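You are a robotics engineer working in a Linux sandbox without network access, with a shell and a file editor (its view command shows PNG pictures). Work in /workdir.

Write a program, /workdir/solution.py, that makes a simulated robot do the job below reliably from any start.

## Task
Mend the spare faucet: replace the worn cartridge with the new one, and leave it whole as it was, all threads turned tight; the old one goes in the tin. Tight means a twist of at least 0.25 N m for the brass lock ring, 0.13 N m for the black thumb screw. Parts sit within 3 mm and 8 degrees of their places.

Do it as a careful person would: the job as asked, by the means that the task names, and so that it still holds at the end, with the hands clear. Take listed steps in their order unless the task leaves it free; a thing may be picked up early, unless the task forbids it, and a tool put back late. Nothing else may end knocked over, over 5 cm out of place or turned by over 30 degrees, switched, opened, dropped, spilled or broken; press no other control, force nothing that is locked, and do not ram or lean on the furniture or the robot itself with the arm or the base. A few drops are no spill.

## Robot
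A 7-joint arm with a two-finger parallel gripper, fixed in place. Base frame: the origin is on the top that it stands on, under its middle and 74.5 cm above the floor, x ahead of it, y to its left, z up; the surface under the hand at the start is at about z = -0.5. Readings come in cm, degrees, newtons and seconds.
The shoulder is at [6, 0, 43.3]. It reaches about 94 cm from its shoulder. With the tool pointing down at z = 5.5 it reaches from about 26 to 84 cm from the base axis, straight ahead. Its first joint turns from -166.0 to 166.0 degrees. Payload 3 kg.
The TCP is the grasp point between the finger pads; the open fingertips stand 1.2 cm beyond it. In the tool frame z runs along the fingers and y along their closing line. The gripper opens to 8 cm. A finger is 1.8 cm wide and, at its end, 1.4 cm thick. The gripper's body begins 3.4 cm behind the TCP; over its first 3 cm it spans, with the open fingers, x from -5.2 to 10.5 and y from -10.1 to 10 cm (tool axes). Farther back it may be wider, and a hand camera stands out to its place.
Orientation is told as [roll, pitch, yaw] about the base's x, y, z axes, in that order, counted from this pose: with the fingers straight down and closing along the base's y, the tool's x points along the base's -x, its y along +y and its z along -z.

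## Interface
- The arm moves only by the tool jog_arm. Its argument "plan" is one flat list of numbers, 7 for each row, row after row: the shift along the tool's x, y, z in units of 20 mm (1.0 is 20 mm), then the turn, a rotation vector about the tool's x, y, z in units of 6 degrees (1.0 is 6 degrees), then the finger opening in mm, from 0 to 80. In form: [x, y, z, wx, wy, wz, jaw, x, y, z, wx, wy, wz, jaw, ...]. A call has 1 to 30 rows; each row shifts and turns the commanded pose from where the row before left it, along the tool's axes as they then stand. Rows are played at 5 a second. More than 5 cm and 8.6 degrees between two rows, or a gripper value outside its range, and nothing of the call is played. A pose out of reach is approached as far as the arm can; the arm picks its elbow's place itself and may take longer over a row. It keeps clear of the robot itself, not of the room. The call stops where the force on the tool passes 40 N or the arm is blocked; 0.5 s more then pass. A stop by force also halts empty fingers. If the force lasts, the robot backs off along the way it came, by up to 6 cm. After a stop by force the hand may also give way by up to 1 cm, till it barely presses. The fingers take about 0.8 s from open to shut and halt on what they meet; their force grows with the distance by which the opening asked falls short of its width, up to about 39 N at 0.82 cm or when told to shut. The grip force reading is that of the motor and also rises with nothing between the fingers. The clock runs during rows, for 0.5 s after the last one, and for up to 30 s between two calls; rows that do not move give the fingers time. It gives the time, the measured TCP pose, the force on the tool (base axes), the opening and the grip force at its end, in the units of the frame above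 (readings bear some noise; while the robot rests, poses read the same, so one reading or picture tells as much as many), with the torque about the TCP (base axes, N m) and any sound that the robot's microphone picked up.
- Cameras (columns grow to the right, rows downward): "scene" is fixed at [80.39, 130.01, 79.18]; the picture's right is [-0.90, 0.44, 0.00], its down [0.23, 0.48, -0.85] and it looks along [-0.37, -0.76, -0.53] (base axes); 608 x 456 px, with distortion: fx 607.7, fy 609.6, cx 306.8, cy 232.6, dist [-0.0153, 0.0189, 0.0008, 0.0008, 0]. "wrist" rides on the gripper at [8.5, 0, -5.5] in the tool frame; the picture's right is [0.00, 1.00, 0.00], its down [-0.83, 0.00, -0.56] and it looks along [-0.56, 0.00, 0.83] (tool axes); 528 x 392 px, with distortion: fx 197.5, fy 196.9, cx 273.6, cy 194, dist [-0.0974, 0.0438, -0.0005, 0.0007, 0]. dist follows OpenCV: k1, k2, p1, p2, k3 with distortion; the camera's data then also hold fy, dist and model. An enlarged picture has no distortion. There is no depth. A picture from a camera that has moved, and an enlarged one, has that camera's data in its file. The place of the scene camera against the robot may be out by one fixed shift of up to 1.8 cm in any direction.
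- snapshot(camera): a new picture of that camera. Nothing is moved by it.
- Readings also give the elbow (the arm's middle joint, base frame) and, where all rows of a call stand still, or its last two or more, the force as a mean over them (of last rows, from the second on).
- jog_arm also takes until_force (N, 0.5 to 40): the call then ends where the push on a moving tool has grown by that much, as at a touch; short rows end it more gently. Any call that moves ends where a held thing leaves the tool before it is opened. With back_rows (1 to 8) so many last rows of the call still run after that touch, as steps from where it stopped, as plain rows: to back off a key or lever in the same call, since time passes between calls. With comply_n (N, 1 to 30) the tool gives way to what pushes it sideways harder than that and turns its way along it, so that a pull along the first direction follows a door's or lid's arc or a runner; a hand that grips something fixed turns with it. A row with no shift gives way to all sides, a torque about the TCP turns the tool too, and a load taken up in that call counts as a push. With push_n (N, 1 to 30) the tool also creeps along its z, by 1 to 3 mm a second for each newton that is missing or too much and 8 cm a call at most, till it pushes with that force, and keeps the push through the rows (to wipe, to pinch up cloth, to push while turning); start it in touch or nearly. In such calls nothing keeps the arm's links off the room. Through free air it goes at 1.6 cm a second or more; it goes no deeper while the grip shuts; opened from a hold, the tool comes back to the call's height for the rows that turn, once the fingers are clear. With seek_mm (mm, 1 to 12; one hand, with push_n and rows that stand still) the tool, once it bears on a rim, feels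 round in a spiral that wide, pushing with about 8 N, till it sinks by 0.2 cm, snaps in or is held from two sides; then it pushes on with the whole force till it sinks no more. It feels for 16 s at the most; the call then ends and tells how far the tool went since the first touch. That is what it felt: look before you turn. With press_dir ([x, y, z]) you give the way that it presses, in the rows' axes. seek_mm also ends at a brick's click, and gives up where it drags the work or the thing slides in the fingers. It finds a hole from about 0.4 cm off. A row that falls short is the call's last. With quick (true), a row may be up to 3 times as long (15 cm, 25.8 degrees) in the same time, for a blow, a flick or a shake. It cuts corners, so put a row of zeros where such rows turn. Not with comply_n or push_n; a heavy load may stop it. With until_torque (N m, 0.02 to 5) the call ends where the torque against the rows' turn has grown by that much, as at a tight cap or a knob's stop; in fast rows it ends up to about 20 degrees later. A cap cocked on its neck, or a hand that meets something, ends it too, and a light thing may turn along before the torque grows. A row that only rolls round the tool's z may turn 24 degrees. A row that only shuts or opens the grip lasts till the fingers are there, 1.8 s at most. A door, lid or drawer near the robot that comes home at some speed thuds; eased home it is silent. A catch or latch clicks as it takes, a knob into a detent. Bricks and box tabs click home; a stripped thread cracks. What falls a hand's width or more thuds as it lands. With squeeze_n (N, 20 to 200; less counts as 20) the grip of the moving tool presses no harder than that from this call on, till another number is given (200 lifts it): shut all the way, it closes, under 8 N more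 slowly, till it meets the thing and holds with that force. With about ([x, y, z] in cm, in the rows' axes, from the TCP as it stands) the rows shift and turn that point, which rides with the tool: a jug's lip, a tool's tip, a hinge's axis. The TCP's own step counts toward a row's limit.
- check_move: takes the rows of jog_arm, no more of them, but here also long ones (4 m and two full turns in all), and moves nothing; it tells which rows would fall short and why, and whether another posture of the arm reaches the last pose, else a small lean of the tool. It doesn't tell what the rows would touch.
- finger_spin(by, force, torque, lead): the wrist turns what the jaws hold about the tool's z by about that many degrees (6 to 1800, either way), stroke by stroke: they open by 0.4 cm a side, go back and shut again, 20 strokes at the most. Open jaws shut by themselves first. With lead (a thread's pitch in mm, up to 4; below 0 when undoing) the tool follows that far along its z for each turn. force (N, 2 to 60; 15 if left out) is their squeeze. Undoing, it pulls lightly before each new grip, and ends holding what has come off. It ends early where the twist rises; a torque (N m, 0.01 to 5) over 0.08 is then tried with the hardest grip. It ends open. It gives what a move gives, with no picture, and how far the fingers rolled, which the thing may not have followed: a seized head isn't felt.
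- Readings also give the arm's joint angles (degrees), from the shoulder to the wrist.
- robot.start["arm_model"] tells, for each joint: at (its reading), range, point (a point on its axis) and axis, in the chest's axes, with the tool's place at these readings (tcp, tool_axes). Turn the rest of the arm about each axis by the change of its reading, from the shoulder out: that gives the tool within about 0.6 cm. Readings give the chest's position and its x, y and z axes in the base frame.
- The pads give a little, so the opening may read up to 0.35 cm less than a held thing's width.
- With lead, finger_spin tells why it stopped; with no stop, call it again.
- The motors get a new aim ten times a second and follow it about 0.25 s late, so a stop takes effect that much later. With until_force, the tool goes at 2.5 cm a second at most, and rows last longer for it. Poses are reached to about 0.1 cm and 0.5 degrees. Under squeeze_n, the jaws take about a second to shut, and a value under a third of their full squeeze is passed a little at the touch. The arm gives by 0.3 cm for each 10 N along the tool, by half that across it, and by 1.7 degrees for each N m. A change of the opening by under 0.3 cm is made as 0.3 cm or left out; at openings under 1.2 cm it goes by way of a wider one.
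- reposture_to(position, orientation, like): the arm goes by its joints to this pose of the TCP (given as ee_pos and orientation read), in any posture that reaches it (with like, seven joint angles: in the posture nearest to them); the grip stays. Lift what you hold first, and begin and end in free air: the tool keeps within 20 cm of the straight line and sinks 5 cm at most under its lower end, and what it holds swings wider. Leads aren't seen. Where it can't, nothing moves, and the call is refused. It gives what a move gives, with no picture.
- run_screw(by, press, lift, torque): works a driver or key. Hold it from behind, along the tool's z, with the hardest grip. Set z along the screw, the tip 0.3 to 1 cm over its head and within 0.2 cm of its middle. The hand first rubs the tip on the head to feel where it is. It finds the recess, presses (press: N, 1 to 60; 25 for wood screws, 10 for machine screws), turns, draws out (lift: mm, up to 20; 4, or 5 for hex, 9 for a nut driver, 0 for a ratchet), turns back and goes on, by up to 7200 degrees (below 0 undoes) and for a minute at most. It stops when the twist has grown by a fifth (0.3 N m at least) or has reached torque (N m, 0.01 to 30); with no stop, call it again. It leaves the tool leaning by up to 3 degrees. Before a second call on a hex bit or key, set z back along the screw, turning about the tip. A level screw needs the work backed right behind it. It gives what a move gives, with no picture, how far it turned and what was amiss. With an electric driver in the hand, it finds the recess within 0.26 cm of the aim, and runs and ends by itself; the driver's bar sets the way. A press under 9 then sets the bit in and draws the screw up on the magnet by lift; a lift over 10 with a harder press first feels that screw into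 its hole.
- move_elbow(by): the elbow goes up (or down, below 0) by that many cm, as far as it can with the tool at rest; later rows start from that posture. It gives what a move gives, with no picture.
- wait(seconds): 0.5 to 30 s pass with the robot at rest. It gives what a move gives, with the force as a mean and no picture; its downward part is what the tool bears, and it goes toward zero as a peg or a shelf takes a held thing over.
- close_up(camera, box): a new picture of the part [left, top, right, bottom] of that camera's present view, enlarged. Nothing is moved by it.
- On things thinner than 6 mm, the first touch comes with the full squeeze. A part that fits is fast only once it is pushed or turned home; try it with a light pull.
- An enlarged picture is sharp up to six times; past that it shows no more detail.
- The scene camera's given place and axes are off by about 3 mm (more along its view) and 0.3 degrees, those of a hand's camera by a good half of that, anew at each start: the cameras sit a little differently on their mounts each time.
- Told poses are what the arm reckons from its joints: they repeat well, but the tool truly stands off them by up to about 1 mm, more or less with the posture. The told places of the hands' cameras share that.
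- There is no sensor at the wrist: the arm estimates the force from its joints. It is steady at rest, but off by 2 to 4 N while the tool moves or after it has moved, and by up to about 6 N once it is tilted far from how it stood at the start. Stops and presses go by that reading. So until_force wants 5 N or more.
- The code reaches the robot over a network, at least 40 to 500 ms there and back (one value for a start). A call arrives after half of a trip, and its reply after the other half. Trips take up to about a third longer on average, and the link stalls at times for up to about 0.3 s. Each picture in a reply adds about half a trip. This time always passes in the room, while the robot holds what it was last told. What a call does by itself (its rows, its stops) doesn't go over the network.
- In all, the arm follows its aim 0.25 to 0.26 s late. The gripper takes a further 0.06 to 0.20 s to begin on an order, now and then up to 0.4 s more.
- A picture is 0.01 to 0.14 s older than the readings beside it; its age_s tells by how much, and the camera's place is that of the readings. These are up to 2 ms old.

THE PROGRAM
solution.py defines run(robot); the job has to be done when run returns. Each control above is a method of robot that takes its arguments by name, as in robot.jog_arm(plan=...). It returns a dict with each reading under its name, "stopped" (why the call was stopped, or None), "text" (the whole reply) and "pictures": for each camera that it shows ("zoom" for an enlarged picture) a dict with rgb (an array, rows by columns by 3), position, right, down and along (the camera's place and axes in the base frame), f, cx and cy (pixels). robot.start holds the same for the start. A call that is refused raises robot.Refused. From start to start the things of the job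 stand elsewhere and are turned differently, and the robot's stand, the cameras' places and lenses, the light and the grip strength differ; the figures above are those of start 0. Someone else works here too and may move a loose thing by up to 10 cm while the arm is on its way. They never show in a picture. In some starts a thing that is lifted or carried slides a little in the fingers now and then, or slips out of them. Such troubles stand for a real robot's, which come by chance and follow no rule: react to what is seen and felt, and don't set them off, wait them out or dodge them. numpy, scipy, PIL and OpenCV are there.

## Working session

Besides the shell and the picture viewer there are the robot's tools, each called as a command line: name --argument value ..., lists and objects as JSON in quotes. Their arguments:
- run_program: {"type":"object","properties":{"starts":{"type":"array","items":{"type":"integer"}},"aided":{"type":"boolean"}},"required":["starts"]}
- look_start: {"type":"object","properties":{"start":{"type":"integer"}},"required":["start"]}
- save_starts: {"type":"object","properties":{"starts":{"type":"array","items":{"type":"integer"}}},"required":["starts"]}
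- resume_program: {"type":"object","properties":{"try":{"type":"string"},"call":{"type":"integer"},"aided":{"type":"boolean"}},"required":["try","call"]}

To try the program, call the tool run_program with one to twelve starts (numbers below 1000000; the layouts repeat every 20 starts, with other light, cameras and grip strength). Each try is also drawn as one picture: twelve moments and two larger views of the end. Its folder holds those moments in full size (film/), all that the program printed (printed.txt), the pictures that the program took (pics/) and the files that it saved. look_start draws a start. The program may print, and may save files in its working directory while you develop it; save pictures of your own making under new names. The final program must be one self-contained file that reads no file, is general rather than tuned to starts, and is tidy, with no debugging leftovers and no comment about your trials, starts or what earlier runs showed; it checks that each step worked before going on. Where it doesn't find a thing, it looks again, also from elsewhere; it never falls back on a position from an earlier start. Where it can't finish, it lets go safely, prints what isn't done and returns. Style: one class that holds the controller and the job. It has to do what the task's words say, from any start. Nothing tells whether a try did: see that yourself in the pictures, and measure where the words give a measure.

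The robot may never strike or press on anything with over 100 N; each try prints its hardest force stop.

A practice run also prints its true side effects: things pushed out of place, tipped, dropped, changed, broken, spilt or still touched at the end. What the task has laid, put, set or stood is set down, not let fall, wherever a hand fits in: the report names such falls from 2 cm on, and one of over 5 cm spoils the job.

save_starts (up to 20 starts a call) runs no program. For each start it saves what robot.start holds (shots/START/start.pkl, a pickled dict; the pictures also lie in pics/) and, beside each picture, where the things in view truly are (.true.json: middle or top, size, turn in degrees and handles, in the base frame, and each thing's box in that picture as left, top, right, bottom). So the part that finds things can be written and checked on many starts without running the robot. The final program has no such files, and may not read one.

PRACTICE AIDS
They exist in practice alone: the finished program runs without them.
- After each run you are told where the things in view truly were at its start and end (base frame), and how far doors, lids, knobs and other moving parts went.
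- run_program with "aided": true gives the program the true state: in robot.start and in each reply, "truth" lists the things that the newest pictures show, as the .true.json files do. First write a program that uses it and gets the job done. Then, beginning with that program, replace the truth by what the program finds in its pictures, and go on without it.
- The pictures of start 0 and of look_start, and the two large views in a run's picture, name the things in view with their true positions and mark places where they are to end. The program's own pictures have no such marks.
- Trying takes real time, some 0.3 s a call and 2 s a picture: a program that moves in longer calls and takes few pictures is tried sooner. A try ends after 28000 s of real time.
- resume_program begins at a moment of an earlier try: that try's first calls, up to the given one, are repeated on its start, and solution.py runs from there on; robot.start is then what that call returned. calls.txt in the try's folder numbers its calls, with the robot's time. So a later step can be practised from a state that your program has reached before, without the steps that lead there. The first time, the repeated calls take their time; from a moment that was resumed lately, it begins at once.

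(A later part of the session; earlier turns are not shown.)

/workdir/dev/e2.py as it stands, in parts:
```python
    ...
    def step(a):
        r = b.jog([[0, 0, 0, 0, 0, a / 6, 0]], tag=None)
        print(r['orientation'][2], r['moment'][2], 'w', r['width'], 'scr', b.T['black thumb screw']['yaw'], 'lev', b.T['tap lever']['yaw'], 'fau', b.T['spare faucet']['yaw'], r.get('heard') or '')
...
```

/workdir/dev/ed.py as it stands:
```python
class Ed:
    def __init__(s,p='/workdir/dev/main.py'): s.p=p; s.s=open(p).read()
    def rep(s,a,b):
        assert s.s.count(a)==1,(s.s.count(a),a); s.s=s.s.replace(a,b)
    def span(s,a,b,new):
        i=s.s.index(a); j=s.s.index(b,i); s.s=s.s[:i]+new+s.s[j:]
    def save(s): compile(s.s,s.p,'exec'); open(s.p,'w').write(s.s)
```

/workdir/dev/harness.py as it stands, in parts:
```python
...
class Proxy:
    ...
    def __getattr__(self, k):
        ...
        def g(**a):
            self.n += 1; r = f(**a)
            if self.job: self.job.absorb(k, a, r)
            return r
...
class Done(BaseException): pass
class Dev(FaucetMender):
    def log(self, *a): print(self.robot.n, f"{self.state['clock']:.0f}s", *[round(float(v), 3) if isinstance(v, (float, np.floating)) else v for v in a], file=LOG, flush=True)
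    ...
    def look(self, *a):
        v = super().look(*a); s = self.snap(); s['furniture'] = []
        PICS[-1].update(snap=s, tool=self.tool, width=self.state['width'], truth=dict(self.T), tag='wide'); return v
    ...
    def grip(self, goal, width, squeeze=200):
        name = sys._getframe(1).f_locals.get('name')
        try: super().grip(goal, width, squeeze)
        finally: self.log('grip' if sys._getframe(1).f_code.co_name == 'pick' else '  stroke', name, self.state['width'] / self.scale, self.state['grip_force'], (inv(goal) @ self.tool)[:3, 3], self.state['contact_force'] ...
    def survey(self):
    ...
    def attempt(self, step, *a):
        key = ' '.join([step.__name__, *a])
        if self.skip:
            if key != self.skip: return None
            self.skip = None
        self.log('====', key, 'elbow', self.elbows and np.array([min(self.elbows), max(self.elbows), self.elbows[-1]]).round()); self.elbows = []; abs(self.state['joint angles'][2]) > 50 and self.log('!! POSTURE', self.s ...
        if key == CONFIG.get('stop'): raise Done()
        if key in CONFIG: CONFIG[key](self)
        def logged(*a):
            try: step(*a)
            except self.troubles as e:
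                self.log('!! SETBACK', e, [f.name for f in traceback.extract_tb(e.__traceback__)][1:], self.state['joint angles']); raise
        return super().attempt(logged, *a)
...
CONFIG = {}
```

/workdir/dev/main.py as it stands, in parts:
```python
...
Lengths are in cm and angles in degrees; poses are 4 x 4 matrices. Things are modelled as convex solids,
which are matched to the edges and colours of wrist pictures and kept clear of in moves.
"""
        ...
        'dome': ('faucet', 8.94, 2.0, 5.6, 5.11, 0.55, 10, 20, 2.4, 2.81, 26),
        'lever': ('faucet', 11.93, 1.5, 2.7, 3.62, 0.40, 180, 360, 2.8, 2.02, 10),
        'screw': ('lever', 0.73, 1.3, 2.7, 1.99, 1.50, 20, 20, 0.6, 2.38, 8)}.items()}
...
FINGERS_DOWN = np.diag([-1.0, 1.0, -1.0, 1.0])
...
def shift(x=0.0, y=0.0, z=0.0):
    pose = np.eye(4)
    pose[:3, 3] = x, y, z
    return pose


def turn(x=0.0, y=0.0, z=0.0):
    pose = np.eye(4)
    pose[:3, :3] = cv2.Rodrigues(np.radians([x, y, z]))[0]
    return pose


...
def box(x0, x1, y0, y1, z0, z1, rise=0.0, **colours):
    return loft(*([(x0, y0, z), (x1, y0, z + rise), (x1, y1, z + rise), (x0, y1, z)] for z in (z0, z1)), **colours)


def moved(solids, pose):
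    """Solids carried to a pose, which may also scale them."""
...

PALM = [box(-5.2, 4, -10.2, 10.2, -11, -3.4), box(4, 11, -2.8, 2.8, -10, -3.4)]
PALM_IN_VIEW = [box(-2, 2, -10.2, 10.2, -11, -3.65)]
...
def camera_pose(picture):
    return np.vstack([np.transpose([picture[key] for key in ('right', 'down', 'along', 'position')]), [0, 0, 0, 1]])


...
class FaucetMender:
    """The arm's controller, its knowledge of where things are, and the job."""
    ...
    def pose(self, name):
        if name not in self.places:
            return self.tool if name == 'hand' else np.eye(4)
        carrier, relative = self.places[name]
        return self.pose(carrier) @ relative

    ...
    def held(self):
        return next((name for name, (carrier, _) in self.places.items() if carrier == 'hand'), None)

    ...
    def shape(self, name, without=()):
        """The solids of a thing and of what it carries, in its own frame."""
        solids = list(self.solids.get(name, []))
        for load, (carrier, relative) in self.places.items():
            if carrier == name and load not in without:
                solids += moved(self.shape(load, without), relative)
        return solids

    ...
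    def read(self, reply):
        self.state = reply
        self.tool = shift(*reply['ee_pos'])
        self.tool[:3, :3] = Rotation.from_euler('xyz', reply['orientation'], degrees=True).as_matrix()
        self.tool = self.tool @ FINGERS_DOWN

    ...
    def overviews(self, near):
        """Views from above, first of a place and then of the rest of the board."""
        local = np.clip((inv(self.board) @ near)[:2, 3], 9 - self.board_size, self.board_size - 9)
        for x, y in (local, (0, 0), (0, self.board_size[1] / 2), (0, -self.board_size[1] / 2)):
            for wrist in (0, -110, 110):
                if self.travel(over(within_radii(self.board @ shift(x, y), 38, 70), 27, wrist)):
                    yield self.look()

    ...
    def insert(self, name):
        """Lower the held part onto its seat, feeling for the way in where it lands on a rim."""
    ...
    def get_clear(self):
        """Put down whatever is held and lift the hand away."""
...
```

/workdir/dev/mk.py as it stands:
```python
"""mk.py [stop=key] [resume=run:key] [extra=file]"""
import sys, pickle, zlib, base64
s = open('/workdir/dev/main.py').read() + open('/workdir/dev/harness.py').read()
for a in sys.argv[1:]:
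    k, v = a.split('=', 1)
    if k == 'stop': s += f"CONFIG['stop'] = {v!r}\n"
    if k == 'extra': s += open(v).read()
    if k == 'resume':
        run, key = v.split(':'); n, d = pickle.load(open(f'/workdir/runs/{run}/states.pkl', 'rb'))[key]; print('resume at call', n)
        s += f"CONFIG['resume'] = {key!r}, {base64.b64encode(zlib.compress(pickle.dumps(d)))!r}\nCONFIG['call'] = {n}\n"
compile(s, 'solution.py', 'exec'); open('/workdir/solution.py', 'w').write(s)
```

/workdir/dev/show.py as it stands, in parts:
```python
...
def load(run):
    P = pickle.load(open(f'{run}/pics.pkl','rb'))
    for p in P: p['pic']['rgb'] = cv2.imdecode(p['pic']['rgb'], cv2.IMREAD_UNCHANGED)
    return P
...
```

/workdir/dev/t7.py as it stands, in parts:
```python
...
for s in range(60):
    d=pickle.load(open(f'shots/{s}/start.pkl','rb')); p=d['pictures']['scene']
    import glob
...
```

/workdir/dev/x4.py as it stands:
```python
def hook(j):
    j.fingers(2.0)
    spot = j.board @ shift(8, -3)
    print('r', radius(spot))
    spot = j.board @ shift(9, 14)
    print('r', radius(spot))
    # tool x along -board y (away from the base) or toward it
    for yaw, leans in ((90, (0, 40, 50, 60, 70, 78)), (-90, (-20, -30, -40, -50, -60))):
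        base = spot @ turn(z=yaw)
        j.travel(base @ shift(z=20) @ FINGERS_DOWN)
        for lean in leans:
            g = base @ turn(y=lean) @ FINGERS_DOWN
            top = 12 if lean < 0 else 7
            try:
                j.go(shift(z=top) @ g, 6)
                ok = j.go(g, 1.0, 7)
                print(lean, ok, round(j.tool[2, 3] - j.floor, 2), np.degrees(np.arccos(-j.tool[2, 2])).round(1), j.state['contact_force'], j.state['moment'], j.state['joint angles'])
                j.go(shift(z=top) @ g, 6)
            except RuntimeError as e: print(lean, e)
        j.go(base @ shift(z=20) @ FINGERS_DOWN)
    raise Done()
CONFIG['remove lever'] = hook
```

run_program --starts '[42]' --aided true

```text
start 42: the program ran to its end; ended at 206 s after 99 calls; force stops 0; side effects: none; picture: runs/034_start42/film.png
truly, at the start (base frame, cm): new cartridge middle [51.4, 17.1, 3.8], turned 82.0 degrees; tap lever middle [54.6, 31.7, 13.1], turned -141.0 degrees; chrome dome middle [56.6, 29.2, 10.3], turned -141.0 degrees; black thumb screw middle [56.6, 29.2, 13.6], turned -141.0 degrees; scrap top [67.7, 49.6, 0.8], turned -141.0 degrees; tap leaflet middle [69.7, 10.2, 13.1], turned -140.0 degrees; spare faucet middle [54.7, 31.6, 5.2], turned -141.0 degrees
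truly, at the end (base frame, cm): new cartridge middle [51.4, 17.1, 3.8], turned 82.0 degrees; tap lever middle [54.7, 31.7, 13.1], turned -141.0 degrees; chrome dome middle [56.6, 29.2, 10.3], turned -141.0 degrees; black thumb screw middle [56.6, 29.2, 13.6], turned -141.0 degrees; scrap top [67.7, 49.6, 0.8], turned -141.0 degrees; spare faucet middle [54.7, 31.6, 5.2], turned -141.0 degrees; tap parts board middle [53.4, 33.3, 0.0], turned -141.0 degrees; tap leaflet middle [69.7, 10.2, 13.1], turned -140.0 degrees; tin middle [67.7, 49.6, 1.8], turned -141.0 degrees
r 60.90525009418127
r 44.105847411580775
0 False 1.2 0.1 [0.4, -1.4, -0.9] [0.19, 0.14, 0.14] [43.9, 42.9, -0.1, 137.6, -9.7, -0.4, -164.5]
40 False 1.49 39.5 [-0.2, -0.3, -1.2] [0.12, 0.15, 0.04] [-10.1, 58.5, 39.7, 137.2, -163.4, 46.5, -50.5]
50 out of reach
60 out of reach
70 out of reach
78 out of reach
-20 False 1.43 19.9 [1.4, 1.2, -0.6] [-0.12, 0.31, 0.04] [53.8, 49.5, -5.9, 143.9, -0.2, -32.7, 13.0]
-30 out of reach
-40 out of reach
-50 out of reach
-60 out of reach
```

```bash
cd /workdir && sed -i 's/((90, (0, 40, 50, 60, 70, 78)), (-90, /((-90, (0, 40, 50, 60, 70, 78)), (90, /; s/shift(9, 14)/shift(9, 8)/' dev/x4.py && python3 dev/mk.py extra=dev/x4.py resume="034_start42:remove lever"
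```

```text
resume at call 69
```

resume_program --try "034_start42" --call 69 --aided true

```text
start 42: the program ran to its end; ended at 229 s after 40 calls; force stops 3, the hardest at 58 N; side effects: none; picture: runs/035_start42/film.png
truly, at the start (base frame, cm): new cartridge middle [51.4, 17.1, 3.8], turned 82.0 degrees; tap lever middle [54.6, 31.7, 13.1], turned -141.0 degrees; chrome dome middle [56.6, 29.2, 10.3], turned -141.0 degrees; black thumb screw middle [56.6, 29.2, 13.6], turned -141.0 degrees; scrap top [67.7, 49.6, 0.8], turned -141.0 degrees; tap leaflet middle [69.7, 10.2, 13.1], turned -140.0 degrees; spare faucet middle [54.7, 31.6, 5.2], turned -141.0 degrees
truly, at the end (base frame, cm): new cartridge middle [51.4, 17.1, 3.8], turned 82.0 degrees; tap lever middle [53.8, 33.3, 13.1], turned -167.0 degrees; chrome dome middle [54.5, 30.2, 10.3], turned -164.0 degrees; black thumb screw middle [54.5, 30.2, 13.6], turned -167.0 degrees; scrap top [67.7, 49.6, 0.8], turned -141.0 degrees; spare faucet middle [53.7, 33.1, 5.2], turned -164.0 degrees; tap parts board middle [53.4, 33.3, 0.0], turned -141.0 degrees; tin middle [67.7, 49.6, 1.8], turned -141.0 degrees; tap leaflet middle [69.7, 10.2, 13.1], turned -140.0 degrees
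r 60.90525009418127
r 50.057872083502325
0 False 1.2 0.2 [1.6, 0.5, -0.7] [-0.08, 0.2, 0.14] [46.1, 45.7, -0.6, 127.1, 4.2, 7.3, 3.7]
40 False 7.41 35.0 [-1.7, -3.4, 1.9] [0.07, -0.54, -0.24] [44.7, 46.4, -0.5, 103.9, 3.2, 64.7, 6.4]
50 False 7.67 39.4 [-3.0, -2.5, 4.5] [-0.01, -0.76, -0.13] [45.7, 49.0, -1.0, 98.8, 2.8, 71.6, 9.7]
60 stopped in row 2: the force on the tool passed its limit at 41 N (the readings are from after the stop); the commanded pose is now the measured one
70 stopped in row 3: the force on the tool passed its limit at 55 N (the readings are from after the stop); the commanded pose is now the measured one
78 stopped in row 3: the force on the tool passed its limit at 58 N (the readings are from after the stop); the commanded pose is now the measured one
-20 False 1.44 19.9 [0.9, 0.7, -0.9] [-0.12, -0.02, 0.05] [30.6, 49.5, 12.4, 113.0, -13.7, 39.2, -165.4]
-30 False 1.51 29.6 [-2.0, -0.1, -1.0] [-0.19, -0.28, -0.05] [29.9, 53.6, 14.2, 104.0, -12.8, 54.0, -166.1]
-40 False 7.45 39.5 [-1.4, -0.4, -0.3] [-0.21, -0.39, -0.04] [28.6, 51.2, 16.5, 98.2, -9.8, 72.2, -167.5]
-50 False 9.74 50.0 [0.1, 0.2, -1.1] [-0.08, -0.14, 0.06] [28.8, 55.6, 17.3, 88.0, -8.8, 88.5, -168.3]
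-60 False 11.19 59.0 [0.4, 0.1, 1.6] [0.0, -0.32, 0.17] [29.9, 61.2, 17.4, 77.4, -7.8, 102.2, -167.9]
```

```bash
cd /workdir && sed -i 's/shift(9, 8)/shift(6, 17)/; s/(-20, -30, -40, -50, -60)/(-35, -40, -50, -60)/' dev/x4.py && python3 dev/mk.py extra=dev/x4.py resume="034_start42:remove lever"
```

```text
resume at call 69
```

resume_program --try "034_start42" --call 69 --aided true

```text
start 42: the program ran to its end; ended at 247 s after 39 calls; force stops 0; side effects: none; picture: runs/036_start42/film.png
truly, at the start (base frame, cm): new cartridge middle [51.4, 17.1, 3.8], turned 82.0 degrees; tap lever middle [54.6, 31.7, 13.1], turned -141.0 degrees; chrome dome middle [56.6, 29.2, 10.3], turned -141.0 degrees; black thumb screw middle [56.6, 29.2, 13.6], turned -141.0 degrees; scrap top [67.7, 49.6, 0.8], turned -141.0 degrees; tap leaflet middle [69.7, 10.2, 13.1], turned -140.0 degrees; spare faucet middle [54.7, 31.6, 5.2], turned -141.0 degrees
truly, at the end (base frame, cm): new cartridge middle [51.5, 17.1, 3.8], turned 82.0 degrees; tap lever middle [55.8, 32.3, 13.1], turned -153.0 degrees; chrome dome middle [57.2, 29.5, 10.3], turned -148.0 degrees; black thumb screw middle [57.2, 29.5, 13.6], turned -145.0 degrees; scrap top [67.7, 49.6, 0.8], turned -141.0 degrees; spare faucet middle [55.6, 32.0, 5.2], turned -148.0 degrees; tap parts board middle [53.4, 33.3, 0.0], turned -141.0 degrees; tap leaflet middle [69.7, 10.2, 13.1], turned -140.0 degrees; tin middle [67.7, 49.6, 1.8], turned -141.0 degrees
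r 60.90525009418127
r 40.810707916002734
0 False 1.19 0.0 [1.5, 0.6, -0.7] [-0.09, 0.25, 0.13] [42.3, 41.9, 0.4, 143.3, 3.1, -5.2, 1.6]
40 False 1.49 40.0 [0.0, -1.4, -0.3] [0.02, -0.03, 0.06] [40.8, 48.2, 0.5, 116.3, 2.2, 55.5, 1.2]
50 stopped in row 27: the arm was blocked (hand on something outside); the commanded pose is now the measured one
60 stopped in row 8: the arm was blocked (hand on something outside); the commanded pose is now the measured one
70 stopped in row 2: the arm was blocked (hand on something outside); the commanded pose is now the measured one
78 stopped in row 3: the arm was blocked (hand on something outside); the commanded pose is now the measured one
-35 False 1.47 34.7 [1.4, 0.4, 0.5] [-0.09, -0.02, 0.04] [37.8, 45.9, 3.2, 120.9, -1.1, 48.0, -176.3]
-40 False 2.25 39.5 [-0.1, 0.3, -0.6] [-0.2, -0.14, -0.02] [37.1, 46.9, 3.8, 117.1, -1.4, 55.5, -176.1]
-50 False 4.05 49.6 [-0.4, -0.2, -0.8] [-0.05, -0.18, 0.11] [36.9, 49.6, 4.0, 109.6, -0.9, 70.5, -176.4]
-60 False 5.97 59.9 [1.0, -1.1, -1.3] [-0.04, -0.05, 0.05] [36.1, 53.6, 5.2, 101.1, -1.2, 85.3, -175.7]
```

View /workdir/runs/036_start42/film.png

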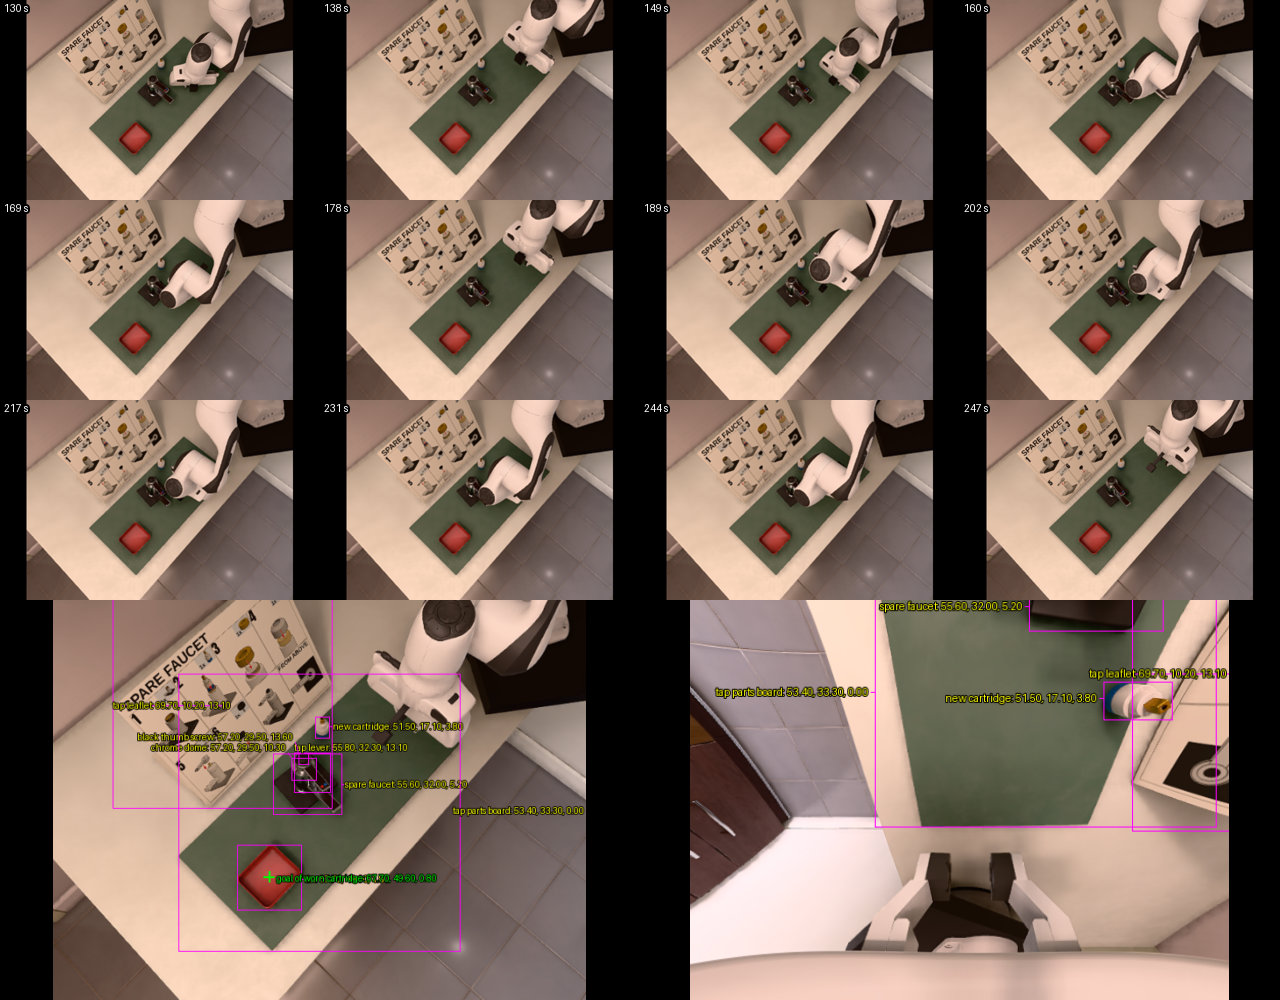

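```bash
cd /workdir && python3 - <<'E'
import pickle,numpy as np
from scipy.spatial.transform import Rotation as R
J=pickle.load(open('runs/036_start42/joints.pkl','rb'))
for j in J[:24]: print(j[0],j[2],j[4],np.degrees(np.arccos(R.from_euler('xyz',j[5],degrees=True).as_matrix()[2,2])).round(1))
E
cat runs/036_start42/log.txt | cut -c1-200; grep SURVEY runs/034_start42/log.txt
```

```text
70 [40.2, 34.7, 0.5, 141.4, -1.9, 4.1, -40.8] [39.42, 29.13, 6.11] 0.2
71 [40.2, 34.7, 0.5, 141.4, -2.0, 4.1, -40.8] [39.44, 29.14, 6.14] 0.2
73 [42.4, 4.5, -0.3, 154.8, 0.1, 20.7, 4.2] [36.25, 27.37, 20.44] 0.0
74 [42.4, 4.5, -0.3, 154.8, 0.1, 20.7, 4.1] [36.26, 27.38, 20.45] 0.0
75 [42.9, 30.4, -0.1, 148.6, 3.2, 0.9, 1.6] [36.22, 27.38, 7.4] 0.0
76 [42.3, 41.9, 0.4, 143.3, 3.1, -5.2, 1.6] [36.27, 27.38, 1.64] 0.0
77 [42.9, 30.4, -0.1, 148.6, 3.1, 0.9, 1.7] [36.27, 27.39, 7.44] 0.1
78 [41.0, 39.9, 0.2, 120.2, 2.4, 60.0, 1.1] [36.3, 27.38, 7.46] 40.2
79 [40.8, 48.2, 0.5, 116.3, 2.2, 55.5, 1.2] [36.18, 27.33, 1.94] 40.0
80 [40.5, 39.7, 0.7, 120.7, 2.0, 59.5, 1.4] [36.14, 27.29, 7.37] 40.0
81 [40.4, 45.4, 0.8, 111.6, 1.8, 73.0, 1.8] [36.15, 27.33, 7.42] 50.1
82 [40.6, 51.9, 1.3, 107.5, 1.5, 69.8, 1.8] [36.17, 28.12, 3.06] 49.3
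83 [39.7, 51.9, 1.3, 102.0, 1.8, 86.0, 2.0] [36.17, 27.46, 7.47] 59.9
84 [40.1, 53.4, 1.8, 100.7, 1.6, 85.5, 2.1] [36.0, 28.18, 6.59] 59.6
85 [40.2, 54.7, 2.0, 97.8, 1.7, 90.0, 2.2] [35.99, 28.54, 7.25] 62.5
86 [39.7, 63.5, 2.0, 85.4, 1.7, 106.5, 2.4] [36.01, 28.05, 7.73] 75.5
87 [39.5, 4.5, 2.4, 154.7, 0.0, 20.8, 4.1] [36.38, 27.31, 20.5] 0.2
89 [22.5, 5.0, 18.6, 154.6, -4.8, 20.8, -172.6] [36.34, 27.32, 20.38] 0.1
90 [33.1, 4.7, 8.6, 154.7, -2.1, 20.7, -174.4] [36.28, 27.37, 20.4] 0.0
91 [33.1, 4.7, 8.6, 154.7, -2.1, 20.7, -174.3] [36.28, 27.37, 20.41] 0.0
92 [37.6, 29.9, 3.7, 127.2, -0.1, 57.7, -176.6] [36.3, 27.39, 12.43] 34.9
93 [38.4, 38.5, 2.8, 124.4, -0.1, 51.8, -176.8] [36.22, 27.36, 6.66] 34.7
94 [37.8, 45.9, 3.2, 120.9, -1.1, 48.0, -176.3] [36.22, 27.35, 1.92] 34.7
95 [37.1, 29.6, 4.1, 127.7, -0.3, 57.4, -176.5] [36.24, 27.32, 12.5] 34.6
70 133s ==== remove lever elbow [10. 10. 10.]
82 163s STOP stopped in row 27: the arm was blocked (hand on something outside); th  0.03 1.8
83 169s !! MOVED lever [54.8 31.8 13.1] [55.6 31.7 13.6] 4 tool [36.17 28.12  3.06]
84 170s STOP stopped in row 8: the arm was blocked (hand on something outside); the  0.11 2.1
84 170s !! MOVED lever [55.6 31.7 13.6] [55.2 32.4 13.1] 0 tool [36.17 27.46  7.47]
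85 173s STOP stopped in row 2: the arm was blocked (hand on something outside); the  0.0 2.2
86 174s STOP stopped in row 3: the arm was blocked (hand on something outside); the  0.33 2.4
86 174s !! MOVED lever [55.3 32.5 13.1] [56.  31.8 13.4] 2 tool [35.99 28.54  7.25]
86 174s !! MOVED screw [56.8 29.7 13.6] [57.5 29.  13.8] 2 tool [35.99 28.54  7.25]
90 184s elbow 18.6 8.6 [-0.06  0.05  0.02] 1.3
69 132s SURVEY 0.958 floor 0.45 [0.4, 10.1]
```

```bash
cd /workdir && sed -i 's/shift(6, 17)/shift(11.5, 19)/; s/(-35, -40, -50, -60)/()/; s/(0, 40, 50, 60, 70, 78)/(40, 46, 52, 58, 66)/' dev/x4.py && python3 dev/mk.py extra=dev/x4.py resume="034_start42:remove lever"
```

```text
resume at call 69
```

resume_program --try "034_start42" --call 69 --aided true

```text
start 42: the program ran to its end; ended at 199 s after 26 calls; force stops 0; side effects: none; picture: runs/037_start42/film.png
truly, at the start (base frame, cm): new cartridge middle [51.4, 17.1, 3.8], turned 82.0 degrees; tap lever middle [54.6, 31.7, 13.1], turned -141.0 degrees; chrome dome middle [56.6, 29.2, 10.3], turned -141.0 degrees; black thumb screw middle [56.6, 29.2, 13.6], turned -141.0 degrees; scrap top [67.7, 49.6, 0.8], turned -141.0 degrees; tap leaflet middle [69.7, 10.2, 13.1], turned -140.0 degrees; spare faucet middle [54.7, 31.6, 5.2], turned -141.0 degrees
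truly, at the end (base frame, cm): new cartridge middle [51.4, 17.1, 3.8], turned 82.0 degrees; tap lever middle [54.7, 31.7, 13.1], turned -141.0 degrees; chrome dome middle [56.6, 29.2, 10.3], turned -141.0 degrees; black thumb screw middle [56.6, 29.2, 13.6], turned -141.0 degrees; scrap top [67.7, 49.6, 0.8], turned -141.0 degrees; spare faucet middle [54.7, 31.6, 5.2], turned -141.0 degrees; tap parts board middle [53.4, 33.3, 0.0], turned -141.0 degrees; tap leaflet middle [69.7, 10.2, 13.1], turned -140.0 degrees
r 60.90525009418127
r 39.61276786917719
40 False 1.47 40.0 [0.8, 0.2, -0.2] [-0.12, 0.1, 0.07] [45.1, 47.3, 2.5, 118.7, 5.3, 53.7, 4.7]
46 False 1.46 45.9 [0.1, -0.3, -0.2] [-0.02, 0.03, 0.07] [44.2, 50.2, 3.1, 113.7, 4.8, 61.7, 5.0]
52 False 1.42 52.0 [0.1, 0.1, -0.4] [-0.05, -0.09, 0.19] [43.3, 53.7, 3.6, 108.1, 4.3, 69.9, 5.3]
58 False 1.99 57.7 [0.7, 0.5, -1.7] [-0.17, 0.01, 0.03] [42.6, 56.5, 4.1, 103.1, 4.0, 77.8, 5.7]
66 False 2.84 65.6 [0.4, 0.8, 0.1] [0.0, -0.21, 0.33] [41.9, 60.6, 4.6, 96.0, 3.9, 88.7, 6.2]
```

```bash
cd /workdir && python3 - <<'E'
import pickle,numpy as np,sys,cv2
sys.path.insert(0,'dev')
from main import *
np.set_printoptions(suppress=True,precision=2,linewidth=200)
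rows=[];ims=[]
for s in range(60):
    d=pickle.load(open(f'shots/{s}/start.pkl','rb'))
    T=shift(*d['ee_pos']); T[:3,:3]=Rotation.from_euler('xyz',d['orientation'],degrees=True).as_matrix(); T=T@FINGERS_DOWN
    w=d['pictures']['wrist']; m=inv(T)@camera_pose(w)
    rows.append([*m[:3,3],*m[:3,2],w['f'],*w['rgb'].shape[:2]])
    p=d['pictures']['scene']; c=(inv(camera_pose(p))@T@shift(4,0,-7))[:3,3]; u,v=c[:2]/c[2]*p['f']+[p['cx'],p['cy']]; r=16*p['f']/c[2]
    M=np.float32([[80/r,0,80-u*80/r],[0,80/r,80-v*80/r]]); im=cv2.warpAffine(p['rgb'],M,(160,160),flags=cv2.INTER_CUBIC); cv2.putText(im,str(s),(2,14),0,0.5,(255,0,0)); ims.append(im)
rows=np.array(rows); print(rows.min(0)); print(rows.max(0))
ims=ims[20:44]
cv2.imwrite('m1.png',np.vstack([np.hstack(ims[i:i+8]) for i in range(0,24,8)])[...,::-1])
E
```

```text
[  8.46  -0.03  -5.54  -0.56  -0.     0.83 197.5  392.   528.  ]
[  8.54   0.04  -5.48  -0.56   0.     0.83 197.5  392.   528.  ]
```

View /workdir/m1.png

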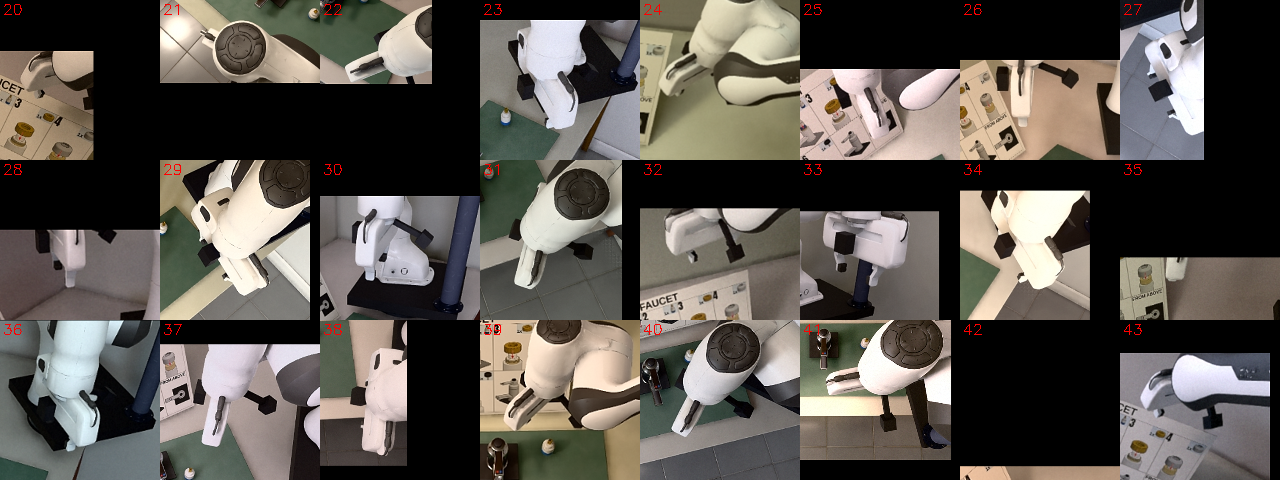

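```bash
cd /workdir && ls runs/033_start23/film | head -20; python3 - <<'E'
import cv2,glob,numpy as np
ims=[]
for r,k in (('033_start23',11),('033_start23',7),('033_start25',6),('033_start33',6)):
    f=sorted(glob.glob(f'runs/{r}/film/*.png'))[k]; im=cv2.imread(f); print(f,im.shape); ims.append(cv2.resize(im,(608,456)))
cv2.imwrite('m1.png',np.vstack([np.hstack(ims[:2]),np.hstack(ims[2:])]))
E
```

```text
00_0s.png
01_24s.png
02_50s.png
03_77s.png
04_101s.png
05_131s.png
06_166s.png
07_211s.png
08_261s.png
09_327s.png
10_413s.png
11_486s.png
runs/033_start23/film/11_486s.png (400, 640, 3)
runs/033_start23/film/07_211s.png (400, 640, 3)
runs/033_start25/film/06_371s.png (400, 640, 3)
runs/033_start33/film/06_333s.png (400, 640, 3)
```

View /workdir/m1.png

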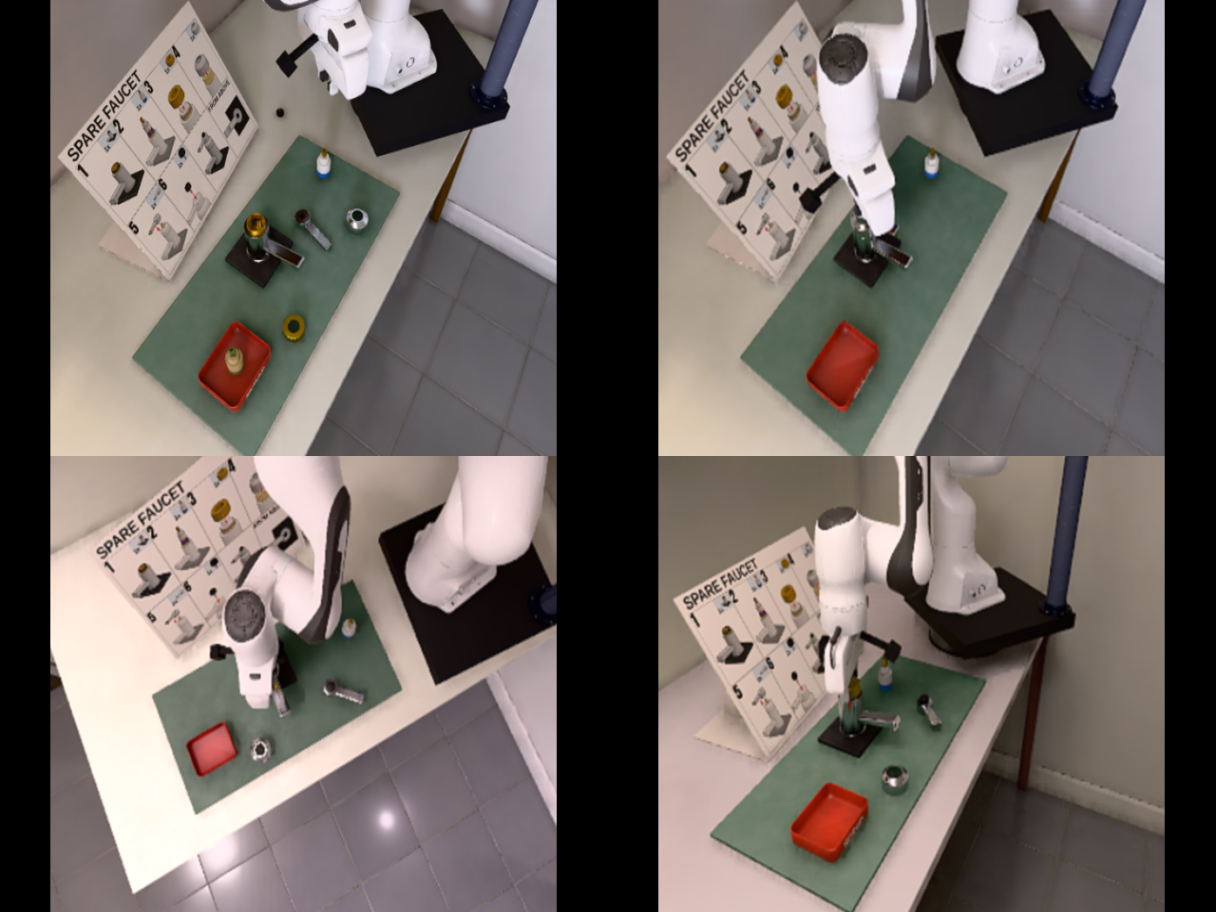

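```bash
cd /workdir && python3 - <<'E'
import sys; sys.path.insert(0,'dev')
from ed import Ed
e=Ed()
e.rep("3.62, 0.40, 180, 360,","3.62, 0.40, 360, 360,")
e.rep("PALM = [box(-5.2, 4, -10.2, 10.2, -11, -3.4), box(4, 11, -2.8, 2.8, -10, -3.4)]",
"""PALM = [box(-3.2, 3.2, -10.2, 10.2, -16, -3.4), box(-5.3, 0, -2.5, 2.5, -11, -4.2), box(0, 10, -1, 1, -11, -6),
        *moved([box(-1.3, 1.3, -2.2, 2.2, -3, 0)], shift(8.5, 0, -5.5) @ turn(y=-34)), box(-5, 5, -5, 5, -33, -10)]""")
e.save()
h=Ed('/workdir/dev/harness.py')
h.rep("            self.n += 1; r = f(**a)\n","""            j = self.job
            if k == 'jog_arm' and j and j.held() and getattr(j, 'drop_in', None) is not None:
                rows = np.reshape(a['plan'], (-1, 7)); j.drop_in -= len(rows) * 0.2
                if j.drop_in < 0:
                    keep = max(1, int(len(rows) + j.drop_in / 0.2)); rows = np.vstack([rows, np.zeros((3, 7))])[:keep + 3]; rows[keep - 1:, 6] = 10 * j.state['width'] + 4; j.drop_in = None
                    self.n += 2; f(plan=rows.ravel().tolist()); r = dict(f(plan=[0.0] * 7)); r['stopped'] = 'the held thing left the tool'; j.log('DROP', j.held(), (inv(j.board) @ shift(*r['ee_pos']))[:3, 3]); j.dropped = j.held()
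                    return r
            self.n += 1; r = f(**a)
""")
h.rep("        name = sys._getframe(1).f_locals.get('name')\n","        name = sys._getframe(1).f_locals.get('name')\n        if sys._getframe(1).f_code.co_name == 'pick': self.drop_in = CONFIG.get('drops', {}).pop(self.key, None)\n")
h.rep("        if self.skip:\n","        self.key = key\n        if self.skip:\n")
h.save()
E
cat > dev/x5.py <<'E'
rng = np.random.default_rng()
CONFIG['drops'] = {'remove lever': rng.uniform(2, 5), 'remove dome': rng.uniform(3.5, 7), 'remove ring': rng.uniform(3, 6.5), 'discard worn': rng.uniform(3, 6.5), 'fit new': rng.uniform(0.8, 3.5)}
CONFIG['stop'] = 'fit ring'
def attempt(self, step, *a):
    self.dropped = None
    try: step(*a)
    except self.troubles as e:
        if not self.dropped: raise Done()
        n = self.dropped; self.get_clear()
        for i, v in enumerate(self.overviews(self.pose('faucet'))):
            if i == 1: break
        self.robot.snapshot(camera='scene')
        for m in [n] + ['screw'] * (n == 'lever'):
            t = self.T[m]; p = (inv(self.pose('faucet')) @ shift(*t['c']))[:3, 3]; self.log('LANDED', m, p.round(1), t['tilt'], f'#{len(PICS) - 1}')
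        if self.T[n]['c'][2] > 8:
            self.look(np.array([self.T[n]['c']]), 6)
            if n == 'new': return
            try: step(*a)
            except self.troubles: raise Done()
FaucetMender.attempt = attempt
E
python3 dev/mk.py extra=dev/x5.py
```

```text
(no output)
```

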